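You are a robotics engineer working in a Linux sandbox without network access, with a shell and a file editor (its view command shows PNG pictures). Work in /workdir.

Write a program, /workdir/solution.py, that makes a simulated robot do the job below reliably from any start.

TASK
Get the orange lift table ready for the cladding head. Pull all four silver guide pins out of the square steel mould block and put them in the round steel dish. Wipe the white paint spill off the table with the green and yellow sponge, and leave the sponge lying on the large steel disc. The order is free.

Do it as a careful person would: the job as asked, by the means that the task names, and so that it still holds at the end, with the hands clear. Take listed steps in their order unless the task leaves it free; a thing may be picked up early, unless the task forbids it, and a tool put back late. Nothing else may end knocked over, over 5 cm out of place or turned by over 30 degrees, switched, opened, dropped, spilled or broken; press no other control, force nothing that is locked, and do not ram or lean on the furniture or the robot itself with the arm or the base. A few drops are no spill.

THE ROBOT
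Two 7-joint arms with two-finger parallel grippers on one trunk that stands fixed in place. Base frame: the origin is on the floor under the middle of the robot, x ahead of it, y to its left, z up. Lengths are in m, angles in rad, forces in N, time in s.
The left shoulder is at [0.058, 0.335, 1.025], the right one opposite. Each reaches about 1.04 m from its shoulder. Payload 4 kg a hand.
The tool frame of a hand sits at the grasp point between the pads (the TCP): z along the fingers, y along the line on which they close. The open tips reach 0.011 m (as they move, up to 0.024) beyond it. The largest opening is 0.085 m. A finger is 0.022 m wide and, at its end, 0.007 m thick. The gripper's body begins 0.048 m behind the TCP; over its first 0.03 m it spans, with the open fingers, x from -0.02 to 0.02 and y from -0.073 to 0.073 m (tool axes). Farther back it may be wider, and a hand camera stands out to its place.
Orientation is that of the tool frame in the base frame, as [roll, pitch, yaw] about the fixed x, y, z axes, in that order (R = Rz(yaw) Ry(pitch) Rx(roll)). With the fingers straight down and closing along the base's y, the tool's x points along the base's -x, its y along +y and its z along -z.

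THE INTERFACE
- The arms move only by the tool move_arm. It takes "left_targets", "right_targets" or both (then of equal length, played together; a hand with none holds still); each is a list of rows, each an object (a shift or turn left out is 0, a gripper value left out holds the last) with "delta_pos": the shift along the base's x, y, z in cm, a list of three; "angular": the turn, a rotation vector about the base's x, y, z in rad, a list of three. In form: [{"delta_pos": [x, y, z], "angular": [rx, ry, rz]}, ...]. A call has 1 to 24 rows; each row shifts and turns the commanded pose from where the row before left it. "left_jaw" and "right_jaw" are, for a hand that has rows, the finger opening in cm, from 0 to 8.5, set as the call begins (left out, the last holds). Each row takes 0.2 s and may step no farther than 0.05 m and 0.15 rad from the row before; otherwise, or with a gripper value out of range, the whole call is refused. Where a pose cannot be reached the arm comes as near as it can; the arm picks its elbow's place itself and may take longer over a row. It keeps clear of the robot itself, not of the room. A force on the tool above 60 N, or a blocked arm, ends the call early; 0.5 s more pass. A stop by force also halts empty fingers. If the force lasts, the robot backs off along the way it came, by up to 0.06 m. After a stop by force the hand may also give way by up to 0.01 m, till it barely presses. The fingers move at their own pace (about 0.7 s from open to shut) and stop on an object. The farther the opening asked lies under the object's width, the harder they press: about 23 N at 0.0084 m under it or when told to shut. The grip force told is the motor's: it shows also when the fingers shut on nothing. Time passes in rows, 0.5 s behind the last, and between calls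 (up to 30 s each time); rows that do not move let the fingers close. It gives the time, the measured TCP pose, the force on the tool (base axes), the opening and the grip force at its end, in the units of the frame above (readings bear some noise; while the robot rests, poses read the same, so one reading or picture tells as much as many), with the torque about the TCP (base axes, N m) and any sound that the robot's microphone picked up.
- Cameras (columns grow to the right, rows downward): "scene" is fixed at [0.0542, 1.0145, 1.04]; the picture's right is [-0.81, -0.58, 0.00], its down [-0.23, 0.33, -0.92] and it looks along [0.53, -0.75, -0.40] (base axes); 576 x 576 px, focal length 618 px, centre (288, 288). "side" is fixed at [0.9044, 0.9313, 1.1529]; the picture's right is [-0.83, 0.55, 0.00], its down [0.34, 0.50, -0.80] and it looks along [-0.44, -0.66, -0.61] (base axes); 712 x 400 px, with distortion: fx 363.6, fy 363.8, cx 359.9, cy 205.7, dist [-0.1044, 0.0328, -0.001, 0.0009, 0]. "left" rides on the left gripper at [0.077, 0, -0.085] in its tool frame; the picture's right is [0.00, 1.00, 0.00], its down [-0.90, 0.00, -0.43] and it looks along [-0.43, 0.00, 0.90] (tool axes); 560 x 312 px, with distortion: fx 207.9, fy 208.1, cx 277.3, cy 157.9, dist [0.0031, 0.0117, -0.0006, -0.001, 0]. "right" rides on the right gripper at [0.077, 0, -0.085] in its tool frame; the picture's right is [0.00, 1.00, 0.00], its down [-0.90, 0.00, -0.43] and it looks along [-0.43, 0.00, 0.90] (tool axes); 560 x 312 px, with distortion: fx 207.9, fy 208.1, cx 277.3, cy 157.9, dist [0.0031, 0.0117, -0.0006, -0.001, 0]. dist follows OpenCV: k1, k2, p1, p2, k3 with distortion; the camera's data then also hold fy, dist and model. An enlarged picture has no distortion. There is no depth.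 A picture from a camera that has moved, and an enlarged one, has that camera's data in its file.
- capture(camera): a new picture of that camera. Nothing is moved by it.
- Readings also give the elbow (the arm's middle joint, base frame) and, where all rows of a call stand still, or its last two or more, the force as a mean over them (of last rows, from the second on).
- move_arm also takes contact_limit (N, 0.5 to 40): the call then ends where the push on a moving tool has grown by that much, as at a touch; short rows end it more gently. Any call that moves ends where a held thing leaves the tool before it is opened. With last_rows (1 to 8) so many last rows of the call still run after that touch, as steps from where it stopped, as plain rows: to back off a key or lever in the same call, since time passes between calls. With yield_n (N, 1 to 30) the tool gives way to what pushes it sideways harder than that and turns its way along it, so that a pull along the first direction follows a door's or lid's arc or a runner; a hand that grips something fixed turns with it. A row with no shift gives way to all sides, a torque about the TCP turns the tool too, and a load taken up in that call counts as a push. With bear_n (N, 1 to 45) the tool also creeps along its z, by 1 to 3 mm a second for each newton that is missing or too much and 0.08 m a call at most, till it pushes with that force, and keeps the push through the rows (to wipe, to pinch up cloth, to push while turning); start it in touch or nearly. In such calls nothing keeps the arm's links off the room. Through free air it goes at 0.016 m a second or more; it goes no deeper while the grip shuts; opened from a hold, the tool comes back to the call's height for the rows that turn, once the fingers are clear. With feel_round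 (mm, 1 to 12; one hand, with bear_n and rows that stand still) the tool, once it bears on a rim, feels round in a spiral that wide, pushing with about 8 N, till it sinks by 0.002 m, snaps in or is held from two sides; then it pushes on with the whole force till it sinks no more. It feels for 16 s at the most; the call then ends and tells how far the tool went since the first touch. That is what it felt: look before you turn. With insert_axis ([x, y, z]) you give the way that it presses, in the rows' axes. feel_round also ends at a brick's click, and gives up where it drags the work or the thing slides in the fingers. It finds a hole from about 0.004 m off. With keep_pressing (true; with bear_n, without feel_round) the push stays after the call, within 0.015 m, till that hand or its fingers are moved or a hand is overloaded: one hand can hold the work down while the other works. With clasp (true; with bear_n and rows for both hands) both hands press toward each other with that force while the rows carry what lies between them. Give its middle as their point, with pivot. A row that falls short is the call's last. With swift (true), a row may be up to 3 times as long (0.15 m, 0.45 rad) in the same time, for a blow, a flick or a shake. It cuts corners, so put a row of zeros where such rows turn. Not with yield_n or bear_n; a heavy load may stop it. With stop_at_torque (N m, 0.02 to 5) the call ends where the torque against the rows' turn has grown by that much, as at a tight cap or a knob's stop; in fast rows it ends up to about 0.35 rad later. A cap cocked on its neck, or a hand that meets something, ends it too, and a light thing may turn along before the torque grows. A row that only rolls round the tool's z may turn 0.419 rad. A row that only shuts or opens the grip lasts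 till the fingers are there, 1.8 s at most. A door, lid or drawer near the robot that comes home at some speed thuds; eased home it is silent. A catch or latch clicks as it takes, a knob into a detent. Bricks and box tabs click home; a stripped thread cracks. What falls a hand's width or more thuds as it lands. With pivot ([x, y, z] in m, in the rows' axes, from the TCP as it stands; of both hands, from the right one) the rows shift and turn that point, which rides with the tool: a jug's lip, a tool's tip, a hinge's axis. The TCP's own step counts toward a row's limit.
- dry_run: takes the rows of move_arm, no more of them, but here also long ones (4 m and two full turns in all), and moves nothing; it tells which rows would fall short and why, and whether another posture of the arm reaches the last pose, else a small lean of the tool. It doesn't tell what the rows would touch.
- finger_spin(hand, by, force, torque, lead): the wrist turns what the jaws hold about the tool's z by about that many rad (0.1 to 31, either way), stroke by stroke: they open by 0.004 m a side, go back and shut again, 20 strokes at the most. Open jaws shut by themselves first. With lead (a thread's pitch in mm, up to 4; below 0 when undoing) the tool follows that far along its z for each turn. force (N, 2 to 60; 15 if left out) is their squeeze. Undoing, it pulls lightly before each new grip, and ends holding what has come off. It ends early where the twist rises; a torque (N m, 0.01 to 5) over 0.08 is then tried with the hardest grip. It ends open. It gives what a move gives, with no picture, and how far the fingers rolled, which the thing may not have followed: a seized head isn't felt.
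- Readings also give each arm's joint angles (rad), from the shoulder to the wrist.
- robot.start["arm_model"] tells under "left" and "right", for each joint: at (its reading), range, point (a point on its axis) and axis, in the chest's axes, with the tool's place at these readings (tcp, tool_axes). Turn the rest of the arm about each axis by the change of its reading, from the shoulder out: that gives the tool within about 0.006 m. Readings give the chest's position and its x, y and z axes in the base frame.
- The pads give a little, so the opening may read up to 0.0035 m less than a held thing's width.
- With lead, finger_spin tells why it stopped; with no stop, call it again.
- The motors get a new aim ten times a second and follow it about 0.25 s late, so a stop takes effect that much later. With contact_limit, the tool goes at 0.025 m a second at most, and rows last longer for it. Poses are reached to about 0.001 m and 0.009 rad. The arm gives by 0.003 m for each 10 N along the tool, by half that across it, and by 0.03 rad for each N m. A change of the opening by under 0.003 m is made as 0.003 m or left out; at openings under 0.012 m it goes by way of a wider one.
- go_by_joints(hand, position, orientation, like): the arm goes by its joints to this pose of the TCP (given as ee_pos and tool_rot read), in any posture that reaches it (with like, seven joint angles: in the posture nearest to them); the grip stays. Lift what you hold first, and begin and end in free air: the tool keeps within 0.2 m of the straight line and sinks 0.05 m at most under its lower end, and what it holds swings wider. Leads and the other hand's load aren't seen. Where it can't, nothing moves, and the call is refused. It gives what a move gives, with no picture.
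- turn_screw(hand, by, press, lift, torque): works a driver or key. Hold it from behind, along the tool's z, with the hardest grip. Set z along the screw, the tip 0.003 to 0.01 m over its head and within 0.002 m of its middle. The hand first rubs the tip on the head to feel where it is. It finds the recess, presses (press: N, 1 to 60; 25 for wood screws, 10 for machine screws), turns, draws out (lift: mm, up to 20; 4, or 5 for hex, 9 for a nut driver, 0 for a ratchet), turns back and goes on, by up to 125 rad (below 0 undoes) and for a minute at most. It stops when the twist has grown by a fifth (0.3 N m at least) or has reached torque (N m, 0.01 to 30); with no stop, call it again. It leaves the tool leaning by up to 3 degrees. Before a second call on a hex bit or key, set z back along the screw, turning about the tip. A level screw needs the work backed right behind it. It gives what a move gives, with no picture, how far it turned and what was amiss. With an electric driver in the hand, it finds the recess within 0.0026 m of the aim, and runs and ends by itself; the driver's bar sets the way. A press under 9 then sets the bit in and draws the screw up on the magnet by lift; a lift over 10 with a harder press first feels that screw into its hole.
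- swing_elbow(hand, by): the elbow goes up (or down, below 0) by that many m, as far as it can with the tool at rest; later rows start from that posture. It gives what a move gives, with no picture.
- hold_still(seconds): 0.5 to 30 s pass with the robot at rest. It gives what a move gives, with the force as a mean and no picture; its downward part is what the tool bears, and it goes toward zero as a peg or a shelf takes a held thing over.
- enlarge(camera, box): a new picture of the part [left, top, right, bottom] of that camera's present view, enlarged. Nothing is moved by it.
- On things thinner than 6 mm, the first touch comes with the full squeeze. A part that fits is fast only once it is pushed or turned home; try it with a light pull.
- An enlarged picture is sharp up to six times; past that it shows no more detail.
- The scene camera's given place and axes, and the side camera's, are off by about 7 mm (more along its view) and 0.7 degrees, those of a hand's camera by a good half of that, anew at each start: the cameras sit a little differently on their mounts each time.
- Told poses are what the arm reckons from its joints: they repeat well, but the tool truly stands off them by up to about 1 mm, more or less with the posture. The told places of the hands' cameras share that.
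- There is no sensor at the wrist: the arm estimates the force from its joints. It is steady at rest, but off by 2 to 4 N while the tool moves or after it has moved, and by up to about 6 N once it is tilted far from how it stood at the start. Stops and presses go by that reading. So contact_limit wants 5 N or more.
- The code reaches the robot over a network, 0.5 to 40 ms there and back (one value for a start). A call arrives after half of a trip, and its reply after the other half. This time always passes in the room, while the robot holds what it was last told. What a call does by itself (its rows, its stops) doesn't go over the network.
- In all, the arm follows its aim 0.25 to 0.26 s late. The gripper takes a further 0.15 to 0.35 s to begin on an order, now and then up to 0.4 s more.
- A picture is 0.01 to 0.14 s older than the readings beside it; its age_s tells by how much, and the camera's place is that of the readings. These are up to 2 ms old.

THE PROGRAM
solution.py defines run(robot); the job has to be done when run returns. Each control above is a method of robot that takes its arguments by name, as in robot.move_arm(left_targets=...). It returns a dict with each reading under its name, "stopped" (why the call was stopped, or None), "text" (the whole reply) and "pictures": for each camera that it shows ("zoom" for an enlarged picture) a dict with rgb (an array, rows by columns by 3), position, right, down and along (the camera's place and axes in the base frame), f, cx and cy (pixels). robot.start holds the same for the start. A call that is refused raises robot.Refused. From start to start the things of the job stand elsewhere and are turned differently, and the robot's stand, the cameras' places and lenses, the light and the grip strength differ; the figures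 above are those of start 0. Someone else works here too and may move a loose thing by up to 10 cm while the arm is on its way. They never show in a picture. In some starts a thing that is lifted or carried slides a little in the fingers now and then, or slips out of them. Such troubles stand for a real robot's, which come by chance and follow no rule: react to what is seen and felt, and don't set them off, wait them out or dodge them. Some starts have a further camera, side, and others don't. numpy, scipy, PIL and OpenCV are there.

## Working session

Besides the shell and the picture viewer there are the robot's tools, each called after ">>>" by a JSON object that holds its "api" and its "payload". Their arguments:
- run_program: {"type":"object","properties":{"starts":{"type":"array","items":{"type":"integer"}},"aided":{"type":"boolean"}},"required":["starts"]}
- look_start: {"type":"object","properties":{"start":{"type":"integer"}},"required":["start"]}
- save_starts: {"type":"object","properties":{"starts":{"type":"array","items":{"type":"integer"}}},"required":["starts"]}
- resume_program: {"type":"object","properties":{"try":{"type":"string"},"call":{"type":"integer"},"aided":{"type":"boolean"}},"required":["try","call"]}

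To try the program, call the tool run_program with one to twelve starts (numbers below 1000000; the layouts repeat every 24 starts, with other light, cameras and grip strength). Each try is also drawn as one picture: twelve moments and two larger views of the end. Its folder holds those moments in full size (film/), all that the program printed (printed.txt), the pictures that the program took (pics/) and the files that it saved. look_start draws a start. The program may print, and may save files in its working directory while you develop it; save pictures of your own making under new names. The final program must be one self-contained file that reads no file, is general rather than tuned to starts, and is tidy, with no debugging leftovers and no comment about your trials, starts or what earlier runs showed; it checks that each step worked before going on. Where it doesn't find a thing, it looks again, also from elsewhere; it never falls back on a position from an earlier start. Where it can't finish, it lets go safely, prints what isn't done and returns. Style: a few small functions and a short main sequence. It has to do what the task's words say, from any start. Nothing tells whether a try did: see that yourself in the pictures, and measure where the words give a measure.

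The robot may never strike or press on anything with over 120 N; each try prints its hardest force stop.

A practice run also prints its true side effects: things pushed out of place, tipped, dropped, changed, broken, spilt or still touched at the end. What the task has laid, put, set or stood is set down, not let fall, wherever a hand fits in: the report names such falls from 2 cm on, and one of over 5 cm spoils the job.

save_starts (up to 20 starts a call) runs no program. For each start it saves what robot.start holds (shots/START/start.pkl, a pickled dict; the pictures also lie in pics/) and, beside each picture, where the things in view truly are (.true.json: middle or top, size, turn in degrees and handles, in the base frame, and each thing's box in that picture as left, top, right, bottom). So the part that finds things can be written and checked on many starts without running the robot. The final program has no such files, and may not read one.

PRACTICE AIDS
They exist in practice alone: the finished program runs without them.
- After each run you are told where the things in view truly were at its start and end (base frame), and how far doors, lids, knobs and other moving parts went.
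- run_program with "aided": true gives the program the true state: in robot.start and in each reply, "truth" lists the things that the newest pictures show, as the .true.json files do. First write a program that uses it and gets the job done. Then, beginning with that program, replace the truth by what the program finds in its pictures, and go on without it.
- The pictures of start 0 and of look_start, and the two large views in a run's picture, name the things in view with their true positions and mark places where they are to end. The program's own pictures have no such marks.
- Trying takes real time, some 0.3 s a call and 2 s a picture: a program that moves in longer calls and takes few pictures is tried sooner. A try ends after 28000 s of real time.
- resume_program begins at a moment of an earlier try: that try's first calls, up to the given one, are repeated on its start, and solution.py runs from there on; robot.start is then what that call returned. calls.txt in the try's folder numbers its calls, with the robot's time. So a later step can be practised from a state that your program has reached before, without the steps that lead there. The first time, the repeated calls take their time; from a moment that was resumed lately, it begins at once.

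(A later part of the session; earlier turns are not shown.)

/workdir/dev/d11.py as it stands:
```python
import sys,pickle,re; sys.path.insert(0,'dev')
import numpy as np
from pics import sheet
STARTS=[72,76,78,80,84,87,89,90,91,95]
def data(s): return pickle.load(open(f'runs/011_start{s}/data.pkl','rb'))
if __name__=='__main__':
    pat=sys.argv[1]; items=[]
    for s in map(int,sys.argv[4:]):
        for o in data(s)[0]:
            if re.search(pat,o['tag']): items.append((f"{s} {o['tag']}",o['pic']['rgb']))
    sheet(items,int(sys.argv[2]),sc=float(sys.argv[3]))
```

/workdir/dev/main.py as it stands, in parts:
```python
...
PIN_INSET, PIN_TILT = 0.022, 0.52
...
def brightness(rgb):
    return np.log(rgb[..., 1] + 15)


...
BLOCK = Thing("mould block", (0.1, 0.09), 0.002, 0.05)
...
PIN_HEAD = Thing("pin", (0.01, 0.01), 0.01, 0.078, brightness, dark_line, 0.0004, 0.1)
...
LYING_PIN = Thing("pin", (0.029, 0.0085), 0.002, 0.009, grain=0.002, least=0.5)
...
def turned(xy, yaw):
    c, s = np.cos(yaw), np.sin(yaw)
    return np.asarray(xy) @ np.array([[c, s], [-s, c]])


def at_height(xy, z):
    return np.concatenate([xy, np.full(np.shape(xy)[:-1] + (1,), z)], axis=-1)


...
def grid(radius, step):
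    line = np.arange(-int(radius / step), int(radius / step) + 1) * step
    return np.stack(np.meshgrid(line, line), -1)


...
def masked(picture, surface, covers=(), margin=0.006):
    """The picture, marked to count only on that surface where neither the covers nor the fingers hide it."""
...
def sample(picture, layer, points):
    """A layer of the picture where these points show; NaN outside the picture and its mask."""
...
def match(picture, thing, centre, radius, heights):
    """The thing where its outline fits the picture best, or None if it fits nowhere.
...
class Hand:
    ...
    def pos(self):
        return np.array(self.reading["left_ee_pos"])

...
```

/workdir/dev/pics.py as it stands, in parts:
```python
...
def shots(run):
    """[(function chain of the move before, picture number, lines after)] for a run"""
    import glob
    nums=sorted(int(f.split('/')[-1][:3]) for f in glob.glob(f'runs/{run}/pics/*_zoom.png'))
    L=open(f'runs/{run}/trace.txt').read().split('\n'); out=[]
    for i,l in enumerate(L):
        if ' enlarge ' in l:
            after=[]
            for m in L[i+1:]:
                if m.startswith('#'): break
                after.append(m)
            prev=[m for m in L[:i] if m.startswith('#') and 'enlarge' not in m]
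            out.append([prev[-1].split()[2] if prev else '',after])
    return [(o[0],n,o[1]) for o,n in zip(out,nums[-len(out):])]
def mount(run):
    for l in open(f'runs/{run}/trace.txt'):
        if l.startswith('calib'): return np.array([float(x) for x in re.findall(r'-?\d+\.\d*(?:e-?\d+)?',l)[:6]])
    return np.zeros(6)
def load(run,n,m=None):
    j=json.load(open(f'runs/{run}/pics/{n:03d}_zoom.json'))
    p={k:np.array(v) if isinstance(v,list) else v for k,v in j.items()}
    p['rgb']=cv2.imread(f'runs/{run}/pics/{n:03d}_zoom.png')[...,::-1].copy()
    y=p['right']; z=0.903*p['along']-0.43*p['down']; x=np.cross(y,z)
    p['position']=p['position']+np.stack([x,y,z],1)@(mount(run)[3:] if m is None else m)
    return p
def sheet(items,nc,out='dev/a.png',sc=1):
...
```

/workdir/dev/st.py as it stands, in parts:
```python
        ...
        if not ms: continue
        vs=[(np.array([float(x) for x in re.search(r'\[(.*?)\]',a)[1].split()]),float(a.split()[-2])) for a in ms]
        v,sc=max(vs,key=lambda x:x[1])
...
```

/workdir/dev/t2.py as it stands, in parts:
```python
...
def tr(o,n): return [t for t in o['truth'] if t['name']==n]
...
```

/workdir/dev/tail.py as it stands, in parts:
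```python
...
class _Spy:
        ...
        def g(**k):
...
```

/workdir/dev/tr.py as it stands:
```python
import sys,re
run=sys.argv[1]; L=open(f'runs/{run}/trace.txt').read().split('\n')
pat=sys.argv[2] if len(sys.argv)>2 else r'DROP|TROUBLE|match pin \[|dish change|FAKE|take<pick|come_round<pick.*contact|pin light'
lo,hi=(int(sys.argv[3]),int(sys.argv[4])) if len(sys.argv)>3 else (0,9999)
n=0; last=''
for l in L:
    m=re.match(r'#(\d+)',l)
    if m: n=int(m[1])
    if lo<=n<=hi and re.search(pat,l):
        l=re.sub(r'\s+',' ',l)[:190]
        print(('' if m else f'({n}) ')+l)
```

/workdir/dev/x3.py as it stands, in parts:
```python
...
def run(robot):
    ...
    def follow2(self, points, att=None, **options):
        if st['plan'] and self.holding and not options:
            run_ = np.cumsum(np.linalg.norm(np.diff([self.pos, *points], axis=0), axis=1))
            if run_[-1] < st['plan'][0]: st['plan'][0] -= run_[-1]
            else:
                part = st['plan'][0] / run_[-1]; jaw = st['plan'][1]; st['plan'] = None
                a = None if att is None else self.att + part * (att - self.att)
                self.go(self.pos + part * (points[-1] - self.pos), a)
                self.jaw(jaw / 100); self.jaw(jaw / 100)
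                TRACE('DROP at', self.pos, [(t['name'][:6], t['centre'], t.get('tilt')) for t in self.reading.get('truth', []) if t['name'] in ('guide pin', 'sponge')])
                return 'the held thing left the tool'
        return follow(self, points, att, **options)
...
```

View /workdir/dev/a.png

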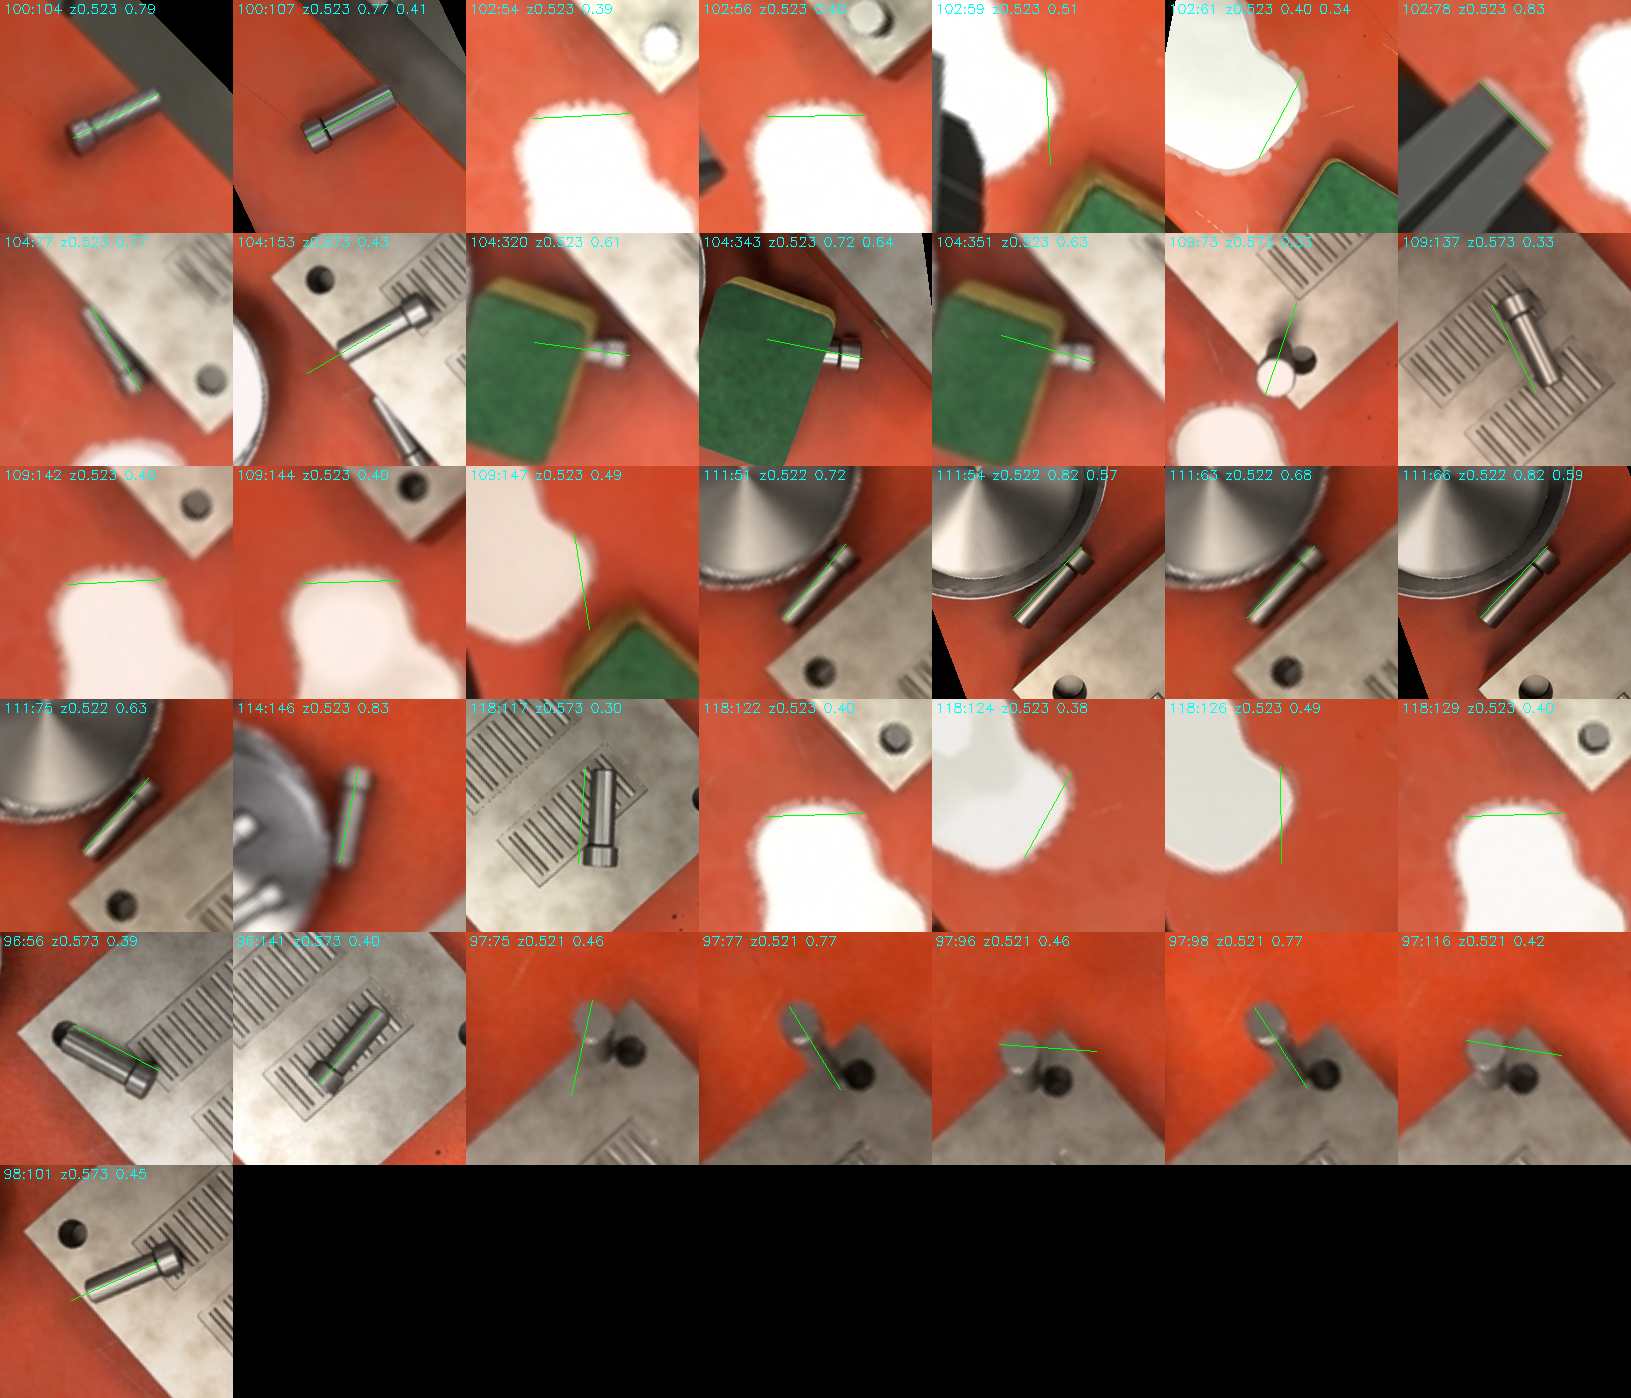

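```bash
cd /workdir; python dev/tr.py 012_start109 'DROP|TROUBLE|match pin \[.* 0\.[3-9]|dish change|pick_up|take<|passed' 40 260 | cut -c1-230 | head -40; echo; python dev/tr.py 012_start102 '.' 148 160;echo;  python dev/tr.py 012_start96 'DROP|TROUBLE|pick_up|left the' 30 66
```

```text
(43) dish change [0.146, 0.119, 0.101]
#49 94.4 jaw<take<take2 2 {'left_jaw': 0.0} [0.5983, 0.2755, 0.5968] [-3.138, -0.522, -0.115] F [1.3, 1.2, -1.1] w 0.021 38.8 
#50 96.8 follow2<take<take2 9 {'contact_limit': 30} [0.5985, 0.2746, 0.6366] [-3.14, -0.52, -0.114] F [-0.2, -0.5, -1.9] w 0.021 38.8 
(54) DROP at [0.5874 0.2709 0.6597] [('guide ', [0.592, 0.27, 0.594], 0), ('guide ', [0.358, 0.225, 0.538], 87), ('guide ', [0.707, 0.186, 0.564], 0), ('guide ', [0.603, 0.07, 0.564], 0), ('spong
(54) TROUBLE move_pin the held thing left the tool
(58) match pin [0.5946 0.2652 0.5731 1.9078] 0.333 0.322
#59 106.7 jaw<come_round<pick_up_pin 2 {'left_jaw': 5.0} [0.5436, 0.1895, 0.8678] [-3.142, -0.139, -0.293] F [-0.4, -1.0, 0.3] w 0.05 0.0 
#61 112.4 follow2<come_round<pick_up_pin 14 {'contact_limit': 12} [0.5952, 0.2652, 0.5917] [3.138, -0.002, -1.239] F [-0.7, -0.5, -0.8] w 0.05 0.1 
#62 113.9 jaw<take<take2 2 {'left_jaw': 0.0} [0.5949, 0.2648, 0.5923] [-3.14, 0.004, -1.241] F [-0.8, -0.5, -1.2] w 0.018 38.0 
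#63 116.3 follow2<take<take2 9 {'contact_limit': 30} [0.595, 0.2651, 0.6317] [-3.14, 0.004, -1.241] F [-0.3, -2.5, -1.5] w 0.018 38.1 
(77) dish change [0.087, 0.056, 0.04]
#83 145.3 jaw<take<take2 2 {'left_jaw': 0.0} [0.5961, 0.0709, 0.596] [-3.136, -0.522, -0.454] F [0.4, 0.5, 0.0] w 0.021 38.5 
#84 147.6 follow2<take<take2 9 {'contact_limit': 30} [0.5959, 0.0709, 0.6361] [-3.138, -0.522, -0.454] F [1.0, -0.8, -1.2] w 0.021 38.9 
(98) dish change [0.223, 0.186, 0.154]
#104 174.3 jaw<take<take2 2 {'left_jaw': 0.0} [0.6996, 0.1856, 0.5965] [-3.141, -0.518, -0.229] F [0.8, -0.3, 1.7] w 0.021 39.2 
#105 176.7 follow2<take<take2 9 {'contact_limit': 30} [0.7001, 0.1862, 0.6364] [3.14, -0.518, -0.227] F [0.5, -1.6, -2.0] w 0.021 38.6 
(109) DROP at [0.6323 0.185 0.6611] [('guide ', [0.332, 0.169, 0.558], 0), ('guide ', [0.359, 0.227, 0.538], 87), ('guide ', [0.62, 0.155, 0.573], 89), ('guide ', [0.349, 0.204, 0.539], 87), ('spo
(109) TROUBLE move_pin the held thing left the tool
(113) match pin [0.6096 0.1578 0.5731 1.1037] 0.329 0.326
(117) match pin [0.557 0.3262 0.5231 3.0963] 0.399 0.399
(119) match pin [0.5582 0.3294 0.5231 3.1126] 0.396 0.39
(121) match pin [0.6186 0.3983 0.5231 1.4155] 0.49 0.488
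(123) match pin [0.5559 0.3262 0.5231 3.0933] 0.398 0.398
(127) dish change [0.107, 0.022, 0.006]
(127) TROUBLE move_pin the pin is not to be seen in the dish
(131) match pin [0.6089 0.1577 0.5731 1.107 ] 0.326 0.329
(135) match pin [0.557 0.3257 0.5231 3.1005] 0.396 0.396
(137) match pin [0.5574 0.3292 0.5231 3.1044] 0.399 0.39
(139) match pin [0.6184 0.398 0.5231 1.417 ] 0.482 0.476
(141) match pin [0.5555 0.3261 0.5231 3.0955] 0.397 0.398
(145) dish change [0.046, 0.012, 0.003]
(145) TROUBLE move_pin the pin is not to be seen in the dish
(149) match pin [0.6097 0.1578 0.5731 1.1104] 0.322 0.32
(153) match pin [0.5564 0.3262 0.5231 3.0909] 0.397 0.399
(155) match pin [0.5571 0.3292 0.5231 3.0965] 0.398 0.387
(157) match pin [0.6163 0.3992 0.5231 1.5697] 0.504 0.488
(159) match pin [0.6102 0.4049 0.5231 2.074 ] 0.403 0.404
(159) match pin [0.6153 0.3901 0.5721 0. ] 0.345 0.34
#160 255.7 jaw<come_round<pick_up_pin 2 {'left_jaw': 5.0} [0.5594, 0.393, 0.7546] [3.138, -0.218, 0.112] F [-0.9, -1.0, -0.7] w 0.05 0.1 
#162 264.7 follow2<come_round<pick_up_pin 24 {'contact_limit': 12} [0.6171, 0.3984, 0.5407] [-3.142, 0.005, -1.575] F [-1.6, -0.8, 0.1] w 0.05 0.1 

#148 268.7 jaw<follow2<travel 2 {'left_jaw': 4.5} [0.5529, 0.2076, 0.6624] [-3.14, -0.195, -0.304] F [-0.8, -1.0, 0.1] w 0.046 0.1 
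(148) DROP at [0.5529 0.2076 0.6624] [('guide ', [0.286, 0.196, 0.549], 64), ('guide ', [0.302, 0.179, 0.539], 87), ('guide ', [0.519, 0.212, 0.574], 85), ('guide ', [0.255, 0.154, 0.539], 87), ('
(148) TROUBLE move_pin the held thing left the tool
#149 271.0 follow2<travel<look 5 [0.6162, 0.2312, 0.821] [3.14, -0.216, -0.185] F [-0.4, -2.6, -0.3] w 0.046 0.0 
#150 enlarge {'camera': 'left', 'box': [251, 81, 303, 135]}
(150) match pin 4 [0.6734 0.2243 0.5918 0. ] 0.141 0.138
(150) pin light -0.937
#151 273.1 follow2<travel<look 4 [0.507, 0.2246, 0.8699] [3.14, -0.148, -0.237] F [-0.4, -1.9, -0.8] w 0.046 0.0 
#152 enlarge {'camera': 'left', 'box': [168, 0, 386, 192]}
(152) match mould block [0.5695 0.2096 0.5638 0.8348] 0.924 0.904
(152) match pin [0.5239 0.2111 0.5728 2.9032] 0.28 0.277
#153 276.3 follow2<travel<look 7 [0.5589, 0.301, 1.0645] [-3.142, -0.214, -0.791] F [-0.5, -1.2, 0.0] w 0.046 0.0 
#154 enlarge {'camera': 'left', 'box': [129, 0, 425, 239]}
(154) match dish [0.288 0.1868 0.5558 0. ] 0.864 0.826
(154) match disc [0.8021 0.3953 0.5358 0. ] 0.906 0.895
(154) match sponge [0.6277 0.5157 0.5512 0.5659] 0.927 0.869
(154) match sponge [0.628 0.5179 0.5458 0.5656] 0.935 0.881
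#155 280.6 follow2<travel<look 1 [0.5588, 0.3008, 1.064] [3.14, -0.214, -0.791] F [-0.6, -1.2, 0.0] w 0.046 0.1 
#156 enlarge {'camera': 'left', 'box': [129, 0, 425, 239]}
(156) match pin [0.5386 0.5125 0.5228 0.8129] 0.456 0.457
#157 283.7 follow2<travel<look 5 [0.6739, 0.4143, 1.0645] [-3.138, -0.213, -0.569] F [-0.3, -2.6, 1.2] w 0.046 0.0 
#158 enlarge {'camera': 'left', 'box': [129, 0, 425, 239]}
(158) match pin [0.4542 0.3802 0.5228 0.9838] 0.43 0.415
#159 288.1 follow2<travel<look 10 [0.4488, 0.188, 1.0646] [3.139, -0.216, -1.096] F [1.0, -0.1, 0.3] w 0.046 0.0 
#160 enlarge {'camera': 'left', 'box': [129, 0, 425, 239]}
(160) match pin [0.5803 0.4383 0.5228 1.457 ] 0.405 0.397

(33) DROP at [0.4555 0.1955 0.6602] [('guide ', [0.571, 0.312, 0.564], 0), ('guide ', [0.489, 0.206, 0.574], 85), ('guide ', [0.672, 0.221, 0.564], 0), ('guide ', [0.568, 0.105, 0.564], 0), ('spo
(33) TROUBLE move_pin the held thing left the tool
(39) TROUBLE move_pin the fingers closed on nothing
#40 80.3 follow2<rise<free_hand 3 [0.4615, 0.1993, 0.6412] [-3.141, -0.523, -0.325] F [-1.0, 1.7, 0.0] w 0.0 34.0 stopped in row 3 (left hand): the held thing left the tool; the commanded po
(40) TROUBLE move_pin stopped in row 3 (left hand): the held thing left the tool; the commanded pose is now the measured one
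#46 86.7 jaw<come_round<pick_up_pin 2 {'left_jaw': 5.0} [0.5075, 0.2248, 0.8693] [3.135, -0.141, -0.241] F [-1.1, 0.2, -0.1] w 0.05 0.1 
#48 92.0 follow2<come_round<pick_up_pin 14 {'contact_limit': 12} [0.5003, 0.2038, 0.5919] [3.136, 0.002, 0.485] F [-0.8, 1.0, 0.5] w 0.05 0.1 
```

```bash
cd /workdir; python dev/tr.py 012_start109 '^#.*(move|<)|TROUBLE|match pin' 160 185 | cut -c1-200; echo;  python dev/tr.py 012_start96 '^#.*<|TROUBLE|match pin|light' 33 40; grep -n -B6 -m1 'passed its' runs/012_start109/trace.txt | head -0; python dev/tr.py 012_start102 'dish change' 148 300;  python dev/tr.py 012_start97 'left the tool' 100 140
```

```text
#160 255.7 jaw<come_round<pick_up_pin 2 {'left_jaw': 5.0} [0.5594, 0.393, 0.7546] [3.138, -0.218, 0.112] F [-0.9, -1.0, -0.7] w 0.05 0.1 
#161 259.2 follow2<travel<come_round 15 [0.6165, 0.3985, 0.6581] [3.137, -0.002, -1.568] F [-1.1, -0.5, -0.7] w 0.05 0.1 
#162 264.7 follow2<come_round<pick_up_pin 24 {'contact_limit': 12} [0.6171, 0.3984, 0.5407] [-3.142, 0.005, -1.575] F [-1.6, -0.8, 0.1] w 0.05 0.1 
#163 266.9 jaw<take<take2 2 {'left_jaw': 0.0} [0.6172, 0.3985, 0.5409] [-3.142, 0.005, -1.575] F [-1.4, -0.8, 0.1] w 0.0 28.9 
(163) TROUBLE move_pin the fingers closed on nothing
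#164 268.6 follow2<rise<travel 6 [0.6161, 0.3984, 0.6593] [-3.14, 0.005, -1.575] F [-0.5, -1.4, -0.1] w 0.0 27.7 
#165 271.7 follow2<travel<look 13 [0.6521, 0.1982, 0.823] [3.142, -0.218, -0.218] F [-0.2, -0.9, -0.5] w 0.0 28.5 
(166) match pin 4 [0.7057 0.1816 0.5921 0. ] 0.131 0.123
#167 273.2 follow2<travel<look 4 [0.5432, 0.1898, 0.8688] [3.14, -0.148, -0.293] F [-0.8, -1.8, 0.4] w 0.0 28.3 
(168) match pin [0.6097 0.1582 0.5731 1.1091] 0.335 0.332
#169 275.9 jaw<come_round<pick_up_pin 2 {'left_jaw': 5.0} [0.543, 0.1883, 0.8687] [3.138, -0.145, -0.3] F [-1.2, -1.6, 0.8] w 0.05 0.1 
#170 279.4 follow2<travel<come_round 15 [0.6093, 0.1583, 0.6585] [-3.138, -0.007, -2.03] F [-0.4, -2.6, -0.9] w 0.05 0.1 
#171 282.8 follow2<come_round<pick_up_pin 14 {'contact_limit': 12} [0.609, 0.1592, 0.5911] [-3.14, 0.002, -2.037] F [-1.3, -2.3, 0.0] w 0.05 0.2 
#172 284.5 jaw<take<take2 2 {'left_jaw': 0.0} [0.609, 0.1593, 0.5914] [-3.14, 0.004, -2.037] F [-1.8, -2.1, 0.3] w 0.016 38.5 
#173 286.8 follow2<take<take2 9 {'contact_limit': 30} [0.6088, 0.1588, 0.6311] [-3.14, 0.002, -2.037] F [-1.0, -2.1, -2.5] w 0.016 38.2 
#174 287.9 follow2<rise<travel 2 [0.6094, 0.1591, 0.6593] [-3.138, 0.004, -2.037] F [0.0, -2.1, -2.0] w 0.016 38.8 
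#175 291.9 follow2<travel<look 17 [0.3723, 0.1862, 0.6691] [-3.14, 0.522, -0.438] F [0.5, -1.3, -1.8] w 0.016 38.6 
#177 294.9 follow2<travel<lower 5 [0.3448, 0.1842, 0.6599] [3.142, -0.007, -0.449] F [0.8, -1.5, -3.7] w 0.016 38.7 
#178 296.7 follow2<lower<set_down 5 [0.3477, 0.1844, 0.6107] [3.126, -0.002, -0.451] F [-1.4, -0.9, 4.6] w 0.016 38.6 stopped in row 5 (left hand): the force on the tool passed its limit at 
(178) TROUBLE move_pin stopped in row 5 (left hand): the force on the tool passed its limit at 66 N (the readings are from after the stop); the commanded pose is now the measured one
#179 297.9 follow2<rise<travel 3 [0.3474, 0.1858, 0.6586] [3.128, -0.002, -0.451] F [0.4, -0.8, -1.9] w 0.016 39.3 
#180 299.5 follow2<travel<lower 5 [0.435, 0.0591, 0.6587] [3.136, -0.002, -0.628] F [-0.5, -1.2, -2.7] w 0.016 39.4 
#181 301.3 follow2<lower<set_down 6 [0.4344, 0.0609, 0.5711] [-3.138, 0.001, -0.627] F [0.6, -1.3, 0.1] w 0.016 38.9 
#182 303.6 follow2<lower<set_down 9 {'contact_limit': 6} [0.4346, 0.0593, 0.5434] [-3.138, 0.001, -0.636] F [-0.4, -2.4, 0.6] w 0.016 38.3 stopped in row 9 (left hand): the force on the tool
#183 305.0 jaw<set_down<free_hand 2 {'left_jaw': 3.0} [0.4341, 0.0597, 0.5433] [-3.138, 0.001, -0.636] F [0.2, -2.3, 0.8] w 0.03 0.0 
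#184 306.7 follow2<rise<set_down 6 [0.4342, 0.0606, 0.6592] [-3.138, 0.001, -0.636] F [-0.3, -0.5, -2.0] w 0.03 0.2 
#185 310.2 follow2<travel<look 14 [0.5934, 0.2607, 1.0655] [3.138, -0.218, -0.785] F [-1.1, -1.3, 0.0] w 0.03 0.0 

#33 69.4 jaw<follow2<travel 2 {'left_jaw': 4.5} [0.4555, 0.1955, 0.6602] [-3.142, -0.499, 0.058] F [-0.4, 0.4, -0.3] w 0.045 0.0 
(33) TROUBLE move_pin the held thing left the tool
#34 71.5 follow2<travel<look 6 [0.4128, 0.2146, 0.823] [-3.14, -0.209, -0.324] F [-0.7, 0.7, 0.4] w 0.045 0.0 
(35) match pin 1 [0.4696 0.1973 0.5923 0. ] 0.198 0.195
(35) pin light -0.219
#36 72.7 jaw<come_round<pull_pin 2 {'left_jaw': 5.0} [0.4128, 0.2145, 0.8229] [-3.14, -0.209, -0.323] F [-0.5, 0.8, 0.4] w 0.05 0.1 
#37 74.4 follow2<travel<come_round 5 [0.4617, 0.2006, 0.6586] [3.141, -0.522, -0.325] F [-2.3, 0.5, -0.5] w 0.05 0.0 
#38 77.6 follow2<come_round<pull_pin 13 {'contact_limit': 12} [0.4621, 0.1987, 0.598] [3.14, -0.524, -0.325] F [-2.6, 2.6, -0.2] w 0.05 0.1 
#39 79.3 jaw<take<take2 2 {'left_jaw': 0.0} [0.4608, 0.1986, 0.6018] [3.14, -0.525, -0.324] F [-6.0, 2.8, 10.1] w 0.0 33.4 
(39) TROUBLE move_pin the fingers closed on nothing
#40 80.3 follow2<rise<free_hand 3 [0.4615, 0.1993, 0.6412] [-3.141, -0.523, -0.325] F [-1.0, 1.7, 0.0] w 0.0 34.0 stopped in row 3 (left hand): the held thing left the tool; the commanded po
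(40) TROUBLE move_pin stopped in row 3 (left hand): the held thing left the tool; the commanded pose is now the measured one
(166) dish change [0.078, 0.039, 0.029]
(249) dish change [0.197, 0.139, 0.093]
#120 227.1 follow2<rise<free_hand 6 [0.5673, 0.1015, 0.5804] [3.141, -0.297, 1.087] F [-0.8, 0.5, -1.1] w 0.0 24.1 stopped in row 3 (left hand): the held thing left the tool; the commanded p
(120) TROUBLE free_hand stopped in row 3 (left hand): the held thing left the tool; the commanded pose is now the measured one
```

```bash
cd /workdir; cat > dev/t5.py <<'E'
import sys,time,ast; sys.path.insert(0,'dev')
from t2 import *
import pics as P, glob
from itertools import product
cases=[]
def holes(B,L): return [replace(PIN_HEAD,pos=at_height(xy,L+0.078)) for xy in B.pos[:2] + turned(np.subtract(BLOCK.half, PIN_INSET) * list(product((1, -1), repeat=2)), B.yaw)]
for s in STARTS:
    out,seen,table=data(s); B=replace(BLOCK,pos=seen['mould block'][0],yaw=seen['mould block'][1])
    for o in out:
        if o['tag'].endswith('block') and (o['tag'].startswith('pin2') or s==72 and o['tag'].startswith('pin3')):
            cases.append((f"{s} {o['tag'][:4]}",o['pic'],B,[(np.array(t['centre']),t['tilt']) for t in tr(o,'guide pin')]))
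for run in sorted(glob.glob('runs/012_*')):
    run=run[5:]; L=open(f'runs/{run}/trace.txt').read().split('\n'); sh=P.shots(run); k=-1; pins=None; c=P.mount(run)
    for i,l in enumerate(L):
        if ' enlarge ' in l: k+=1
        if l.startswith('DROP'): pins=[(np.array(c),t) for n,c,t in ast.literal_eval(l[l.index('[('):]) if n.startswith('guide')]
        if pins and l.startswith('match mould') and L[i+1].startswith('match pin ['):
            v=np.array([float(x) for x in re.search(r'\[(.*?)\]',l)[1].split()])
            cases.append((run[4:]+f':{sh[k][1]}',P.load(run,sh[k][1]),replace(BLOCK,pos=v[:3],yaw=v[3]),pins)); pins=None
pickle.dump([(a,b,(c.pos,c.yaw),d) for a,b,c,d in cases],open('dev/blockcases.pkl','wb'))
E
python dev/t5.py; cat > dev/t6.py <<'E'
import sys,time,ast; sys.path.insert(0,'dev')
from t2 import *
from itertools import product
def holes(B,L): return [replace(PIN_HEAD,pos=at_height(xy,L+0.078)) for xy in B.pos[:2] + turned(np.subtract(BLOCK.half, PIN_INSET) * list(product((1, -1), repeat=2)), B.yaw)]
for name,p,(bp,by),pins in pickle.load(open('dev/blockcases.pkl','rb')):
    B=replace(BLOCK,pos=bp,yaw=by); L=bp[2]-0.05; H=holes(B,L)
    on=[(c,t) for c,t in pins if c[2]>0.57]
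    full=[h for h in H if any(np.linalg.norm(c[:2]-h.pos[:2])<0.008 and t<5 and c[2]<0.57 for c,t in pins)]
    H0=[replace(h,pos=h.pos-[0,0,0.028],height=0,half=(0.006,0.006),corner=0.006) for h in H]
    def err(g):
        if not on: return ''
        c=on[0][0]; d=turned(g[2][:2]-c[:2],-g[2][3])*1000; return f'({d[0]:.0f},{d[1]:.0f})'
    row=[]
    for half,grain in ((0.028,0.0075),0.0015),((0.029,0.008),0.002):
        match(masked(p,B,H0+full,0.002),replace(LYING_PIN,half=half,colour=brightness,profile=dark_line,grain=grain),B.pos,0.14,[bp[2]+0.009]); row.append(f'{G[-1][3]:.2f}{err(G[-1])}')
    for grain in 0.0005,0.0008:
        match(masked(p,B,H0+full,-0.02),replace(PIN_HEAD,grain=grain),B.pos,0.14,[bp[2]+0.058]); row.append(f'ring {G[-1][3]:.2f}{err(G[-1])}')
    print(name,[t for c,t in on],*row)
E
time python dev/t6.py
```

```text
72 pin3 [85] 0.48(0,0) 0.47(1,1) ring 0.26(-126,-100) ring 0.39(-126,-100)
76 pin2 [87] 0.30(2,13) 0.30(3,3) ring 0.23(4,-15) ring 0.25(4,-15)
78 pin2 [] 0.08 0.07 ring 0.07 ring 0.11
80 pin2 [] 0.06 0.06 ring 0.06 ring 0.08
84 pin2 [] 0.07 0.07 ring 0.09 ring 0.10
87 pin2 [] 0.09 0.08 ring 0.10 ring 0.15
89 pin2 [] 0.06 0.06 ring 0.08 ring 0.12
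90 pin2 [] 0.07 0.07 ring 0.12 ring 0.19
91 pin2 [] 0.12 0.10 ring 0.12 ring 0.13
95 pin2 [] 0.13 0.12 ring 0.12 ring 0.13
start100:99 [] 0.08 0.07 ring 0.08 ring 0.14
start102:49 [] 0.09 0.08 ring 0.09 ring 0.11
start102:181 [85] 0.35(0,-0) 0.33(-1,-0) ring 0.12(27,-1) ring 0.17(-0,-2)
start102:274 [85] 0.36(0,-1) 0.36(-0,-1) ring 0.13(0,-1) ring 0.19(0,-1)
start104:72 [] 0.07 0.08 ring 0.11 ring 0.17
start104:153 [88] 0.30(-3,2) 0.32(8,15) ring 0.11(24,71) ring 0.17(19,66)
start104:316 [] 0.08 0.07 ring 0.13 ring 0.22
start109:73 [0] 0.21(21,-8) 0.24(22,-9) ring 0.16(14,-11) ring 0.15(14,-12)
start109:137 [89] 0.27(-5,-2) 0.31(-4,-2) ring 0.08(-7,-17) ring 0.14(-7,-17)
start109:294 [] 0.08 0.07 ring 0.06 ring 0.10
start111:46 [] 0.09 0.08 ring 0.12 ring 0.19
start111:107 [] 0.09 0.09 ring 0.12 ring 0.17
start111:284 [85] 0.53(1,-0) 0.48(0,-0) ring 0.17(-9,4) ring 0.20(-112,-129)
start114:141 [] 0.05 0.06 ring 0.05 ring 0.09
start114:259 [] 0.06 0.06 ring 0.06 ring 0.09
start118:117 [84] 0.39(-2,-3) 0.37(-2,-3) ring 0.13(-5,-10) ring 0.16(-5,-10)
start96:56 [85] 0.31(-4,2) 0.33(8,2) ring 0.16(-6,-7) ring 0.19(36,16)
start96:141 [86] 0.28(-1,-1) 0.28(-2,-0) ring 0.10(-19,16) ring 0.15(-19,16)
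start97:70 [0] 0.11(-23,-13) 0.12(-23,-14) ring 0.16(17,15) ring 0.18(16,15)
start97:187 [88, 0] 0.32(1,-0) 0.30(0,-0) ring 0.14(-28,9) ring 0.17(-28,9)
start97:301 [88, 0] 0.34(1,-0) 0.32(1,-0) ring 0.17(-55,-105) ring 0.20(-55,-105)
start98:101 [88] 0.36(-1,-3) 0.33(-1,-3) ring 0.11(23,-7) ring 0.17(23,-7)
real	1m31.903s
user	1m31.124s
sys	0m0.691s
```

```bash
cd /workdir; cat > dev/t7.py <<'E'
import sys,time,ast,glob; sys.path.insert(0,'dev')
from t2 import *
import pics as P
R=[]; items=[]
for run in sorted(glob.glob('runs/012_*')):
    run=run[5:]; sh=P.shots(run); L=P.mount(run)[2]-0.05; ref=None
    for i,(fn,n,after) in enumerate(sh):
        if 'see_into' not in fn or any(a.startswith('match') for a in after): continue
        v=np.array([float(x) for x in re.search(r'\[(.*?)\]',sh[i-1][2][0])[1].split()])
        p=P.load(run,n); xy=grid(0.06,0.002); m=np.linalg.norm(xy,axis=-1)<0.058
        b=brightness(p['rgb'].astype('f4')); view=sample(p,cv2.GaussianBlur(b,(0,0),2),at_height(v[:2]+xy,L+0.023)); med=np.median(b)
        ch=[float(a.split()[3][:-1]) for a in after if a.startswith('dish change')]
        if ref is not None and ch:
            d=(view-ref[0])[m]; d2=d-np.median(d)
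            R.append((ch[0],med-ref[1],np.median(d),np.mean(d<-0.25)-np.mean(d>0.25),np.mean(np.abs(d2)>0.3),np.mean(d2<-0.25)-np.mean(d2>0.25),-np.mean(d),run[9:]))
            if 0.01<ch[0]<0.09: items+=[(f'{run[9:]} {ch[0]}',np.exp(ref[0])-15),('',np.exp(view)-15)]
        if ref is None or ch and ch[0]>=0.025: ref=(view,med)
for r in sorted(R): print(np.array(r[:-1]),r[-1]) if r[0]<0.12 or r[3]<0.06 else None
sheet(items,8,sc=3)
E
python dev/t7.py
```

```text
Traceback (most recent call last):
  File "/workdir/dev/t7.py", line 19, in <module>
    sheet(items,8,sc=3)
    ~~~~~^^^^^^^^^^^^^^
  File "/workdir/dev/pics.py", line 33, in sheet
    h=max(a.shape[0] for a in ims);w=max(a.shape[1] for a in ims)
ValueError: max() iterable argument is empty
```

View /workdir/dev/a.png

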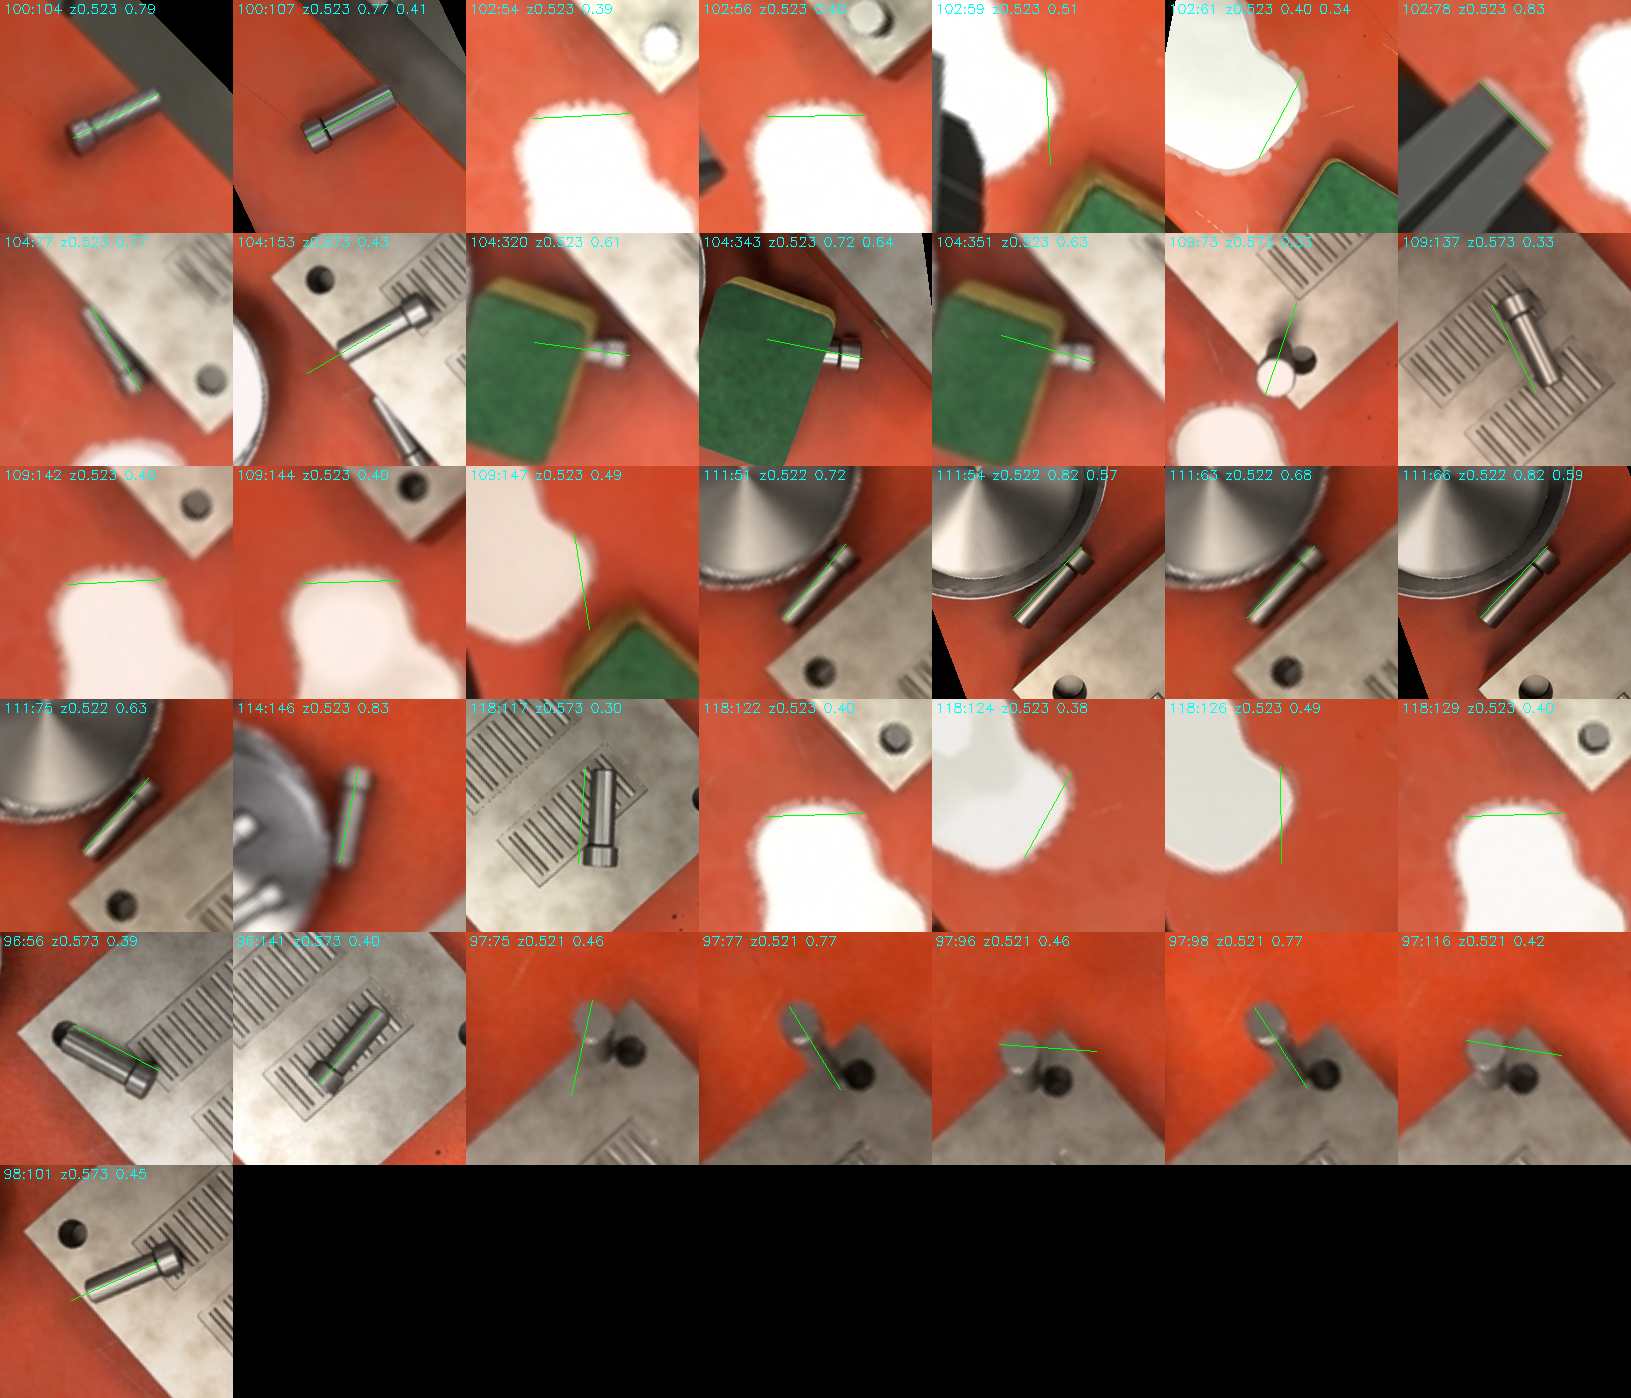

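```bash
cd /workdir; sed -i "s/if 'see_into' not in fn or any(a.startswith('match') for a in after): continue/if i==0 or not sh[i-1][2] or not sh[i-1][2][0].startswith('match dish') or any(a.startswith(('match','paint')) for a in after): continue/" dev/t7.py; python dev/t7.py
```

```text
[ 0.    -0.02  -0.012  0.     0.     0.     0.016] 118
[ 0.001 -0.03  -0.049  0.002  0.     0.     0.049] 118
[ 0.001  0.039  0.025  0.001  0.     0.001 -0.027] 118
[ 0.002 -0.073 -0.077  0.008  0.002  0.002  0.084] 118
[ 0.002 -0.051 -0.061  0.012  0.     0.     0.068] 118
[ 0.002  0.058  0.053 -0.005  0.001 -0.001 -0.046] 118
[ 0.005  0.    -0.02   0.005  0.001  0.003  0.026] 118
[ 0.011 -0.083 -0.117  0.026  0.003  0.007  0.123] 118
[ 0.012  0.067  0.049 -0.008  0.008  0.004 -0.058] 109
[ 0.016  0.01  -0.026  0.013  0.004  0.01   0.035] 118
[ 0.022  0.014  0.015  0.006  0.012  0.01  -0.014] 109
[ 0.039  0.053  0.021 -0.057  0.036 -0.049 -0.065] 102
[ 0.056  0.    -0.006  0.056  0.045  0.055  0.037] 109
[ 0.068 -0.052 -0.008  0.023  0.056  0.019  0.015] 111
[ 0.086 -0.055 -0.048  0.059  0.066  0.03   0.07 ] 97
[ 0.087 -0.057 -0.047  0.065  0.074  0.047  0.075] 118
[ 0.089 -0.084 -0.084  0.085  0.079  0.062  0.105] 96
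[0.092 0.    0.01  0.092 0.089 0.093 0.058] 98
[ 0.092  0.04   0.05   0.063  0.082  0.076 -0.006] 111
[ 0.094  0.047  0.059  0.069  0.088  0.081 -0.009] 97
[0.102 0.036 0.003 0.094 0.088 0.094 0.054] 114
[ 0.105 -0.074 -0.079  0.115  0.098  0.102  0.155] 118
[ 0.105  0.106  0.101  0.08   0.095  0.099 -0.013] 96
[ 0.111  0.073  0.081  0.073  0.099  0.091 -0.016] 104
[ 0.114 -0.099 -0.106  0.137  0.105  0.112  0.184] 98
[0.115 0.012 0.004 0.107 0.102 0.108 0.073] 114
[ 0.119 -0.029 -0.025  0.128  0.109  0.12   0.118] 109
[ 0.136  0.031  0.043  0.042  0.12   0.058 -0.004] 111
[ 0.139 -0.122 -0.001 -0.071  0.075 -0.072 -0.013] 102
[ 0.151  0.151  0.15   0.025  0.135  0.089 -0.093] 118
[ 0.194 -0.027 -0.006 -0.019  0.162 -0.022 -0.013] 100
[0.228 0.038 0.032 0.051 0.184 0.073 0.017] 100
[0.244 0.045 0.001 0.05  0.225 0.05  0.034] 102/workdir/dev/pics.py:30: RuntimeWarning: invalid value encountered in cast
  a=np.ascontiguousarray(a if a.ndim==3 else np.dstack([a]*3)).astype('u1')
```

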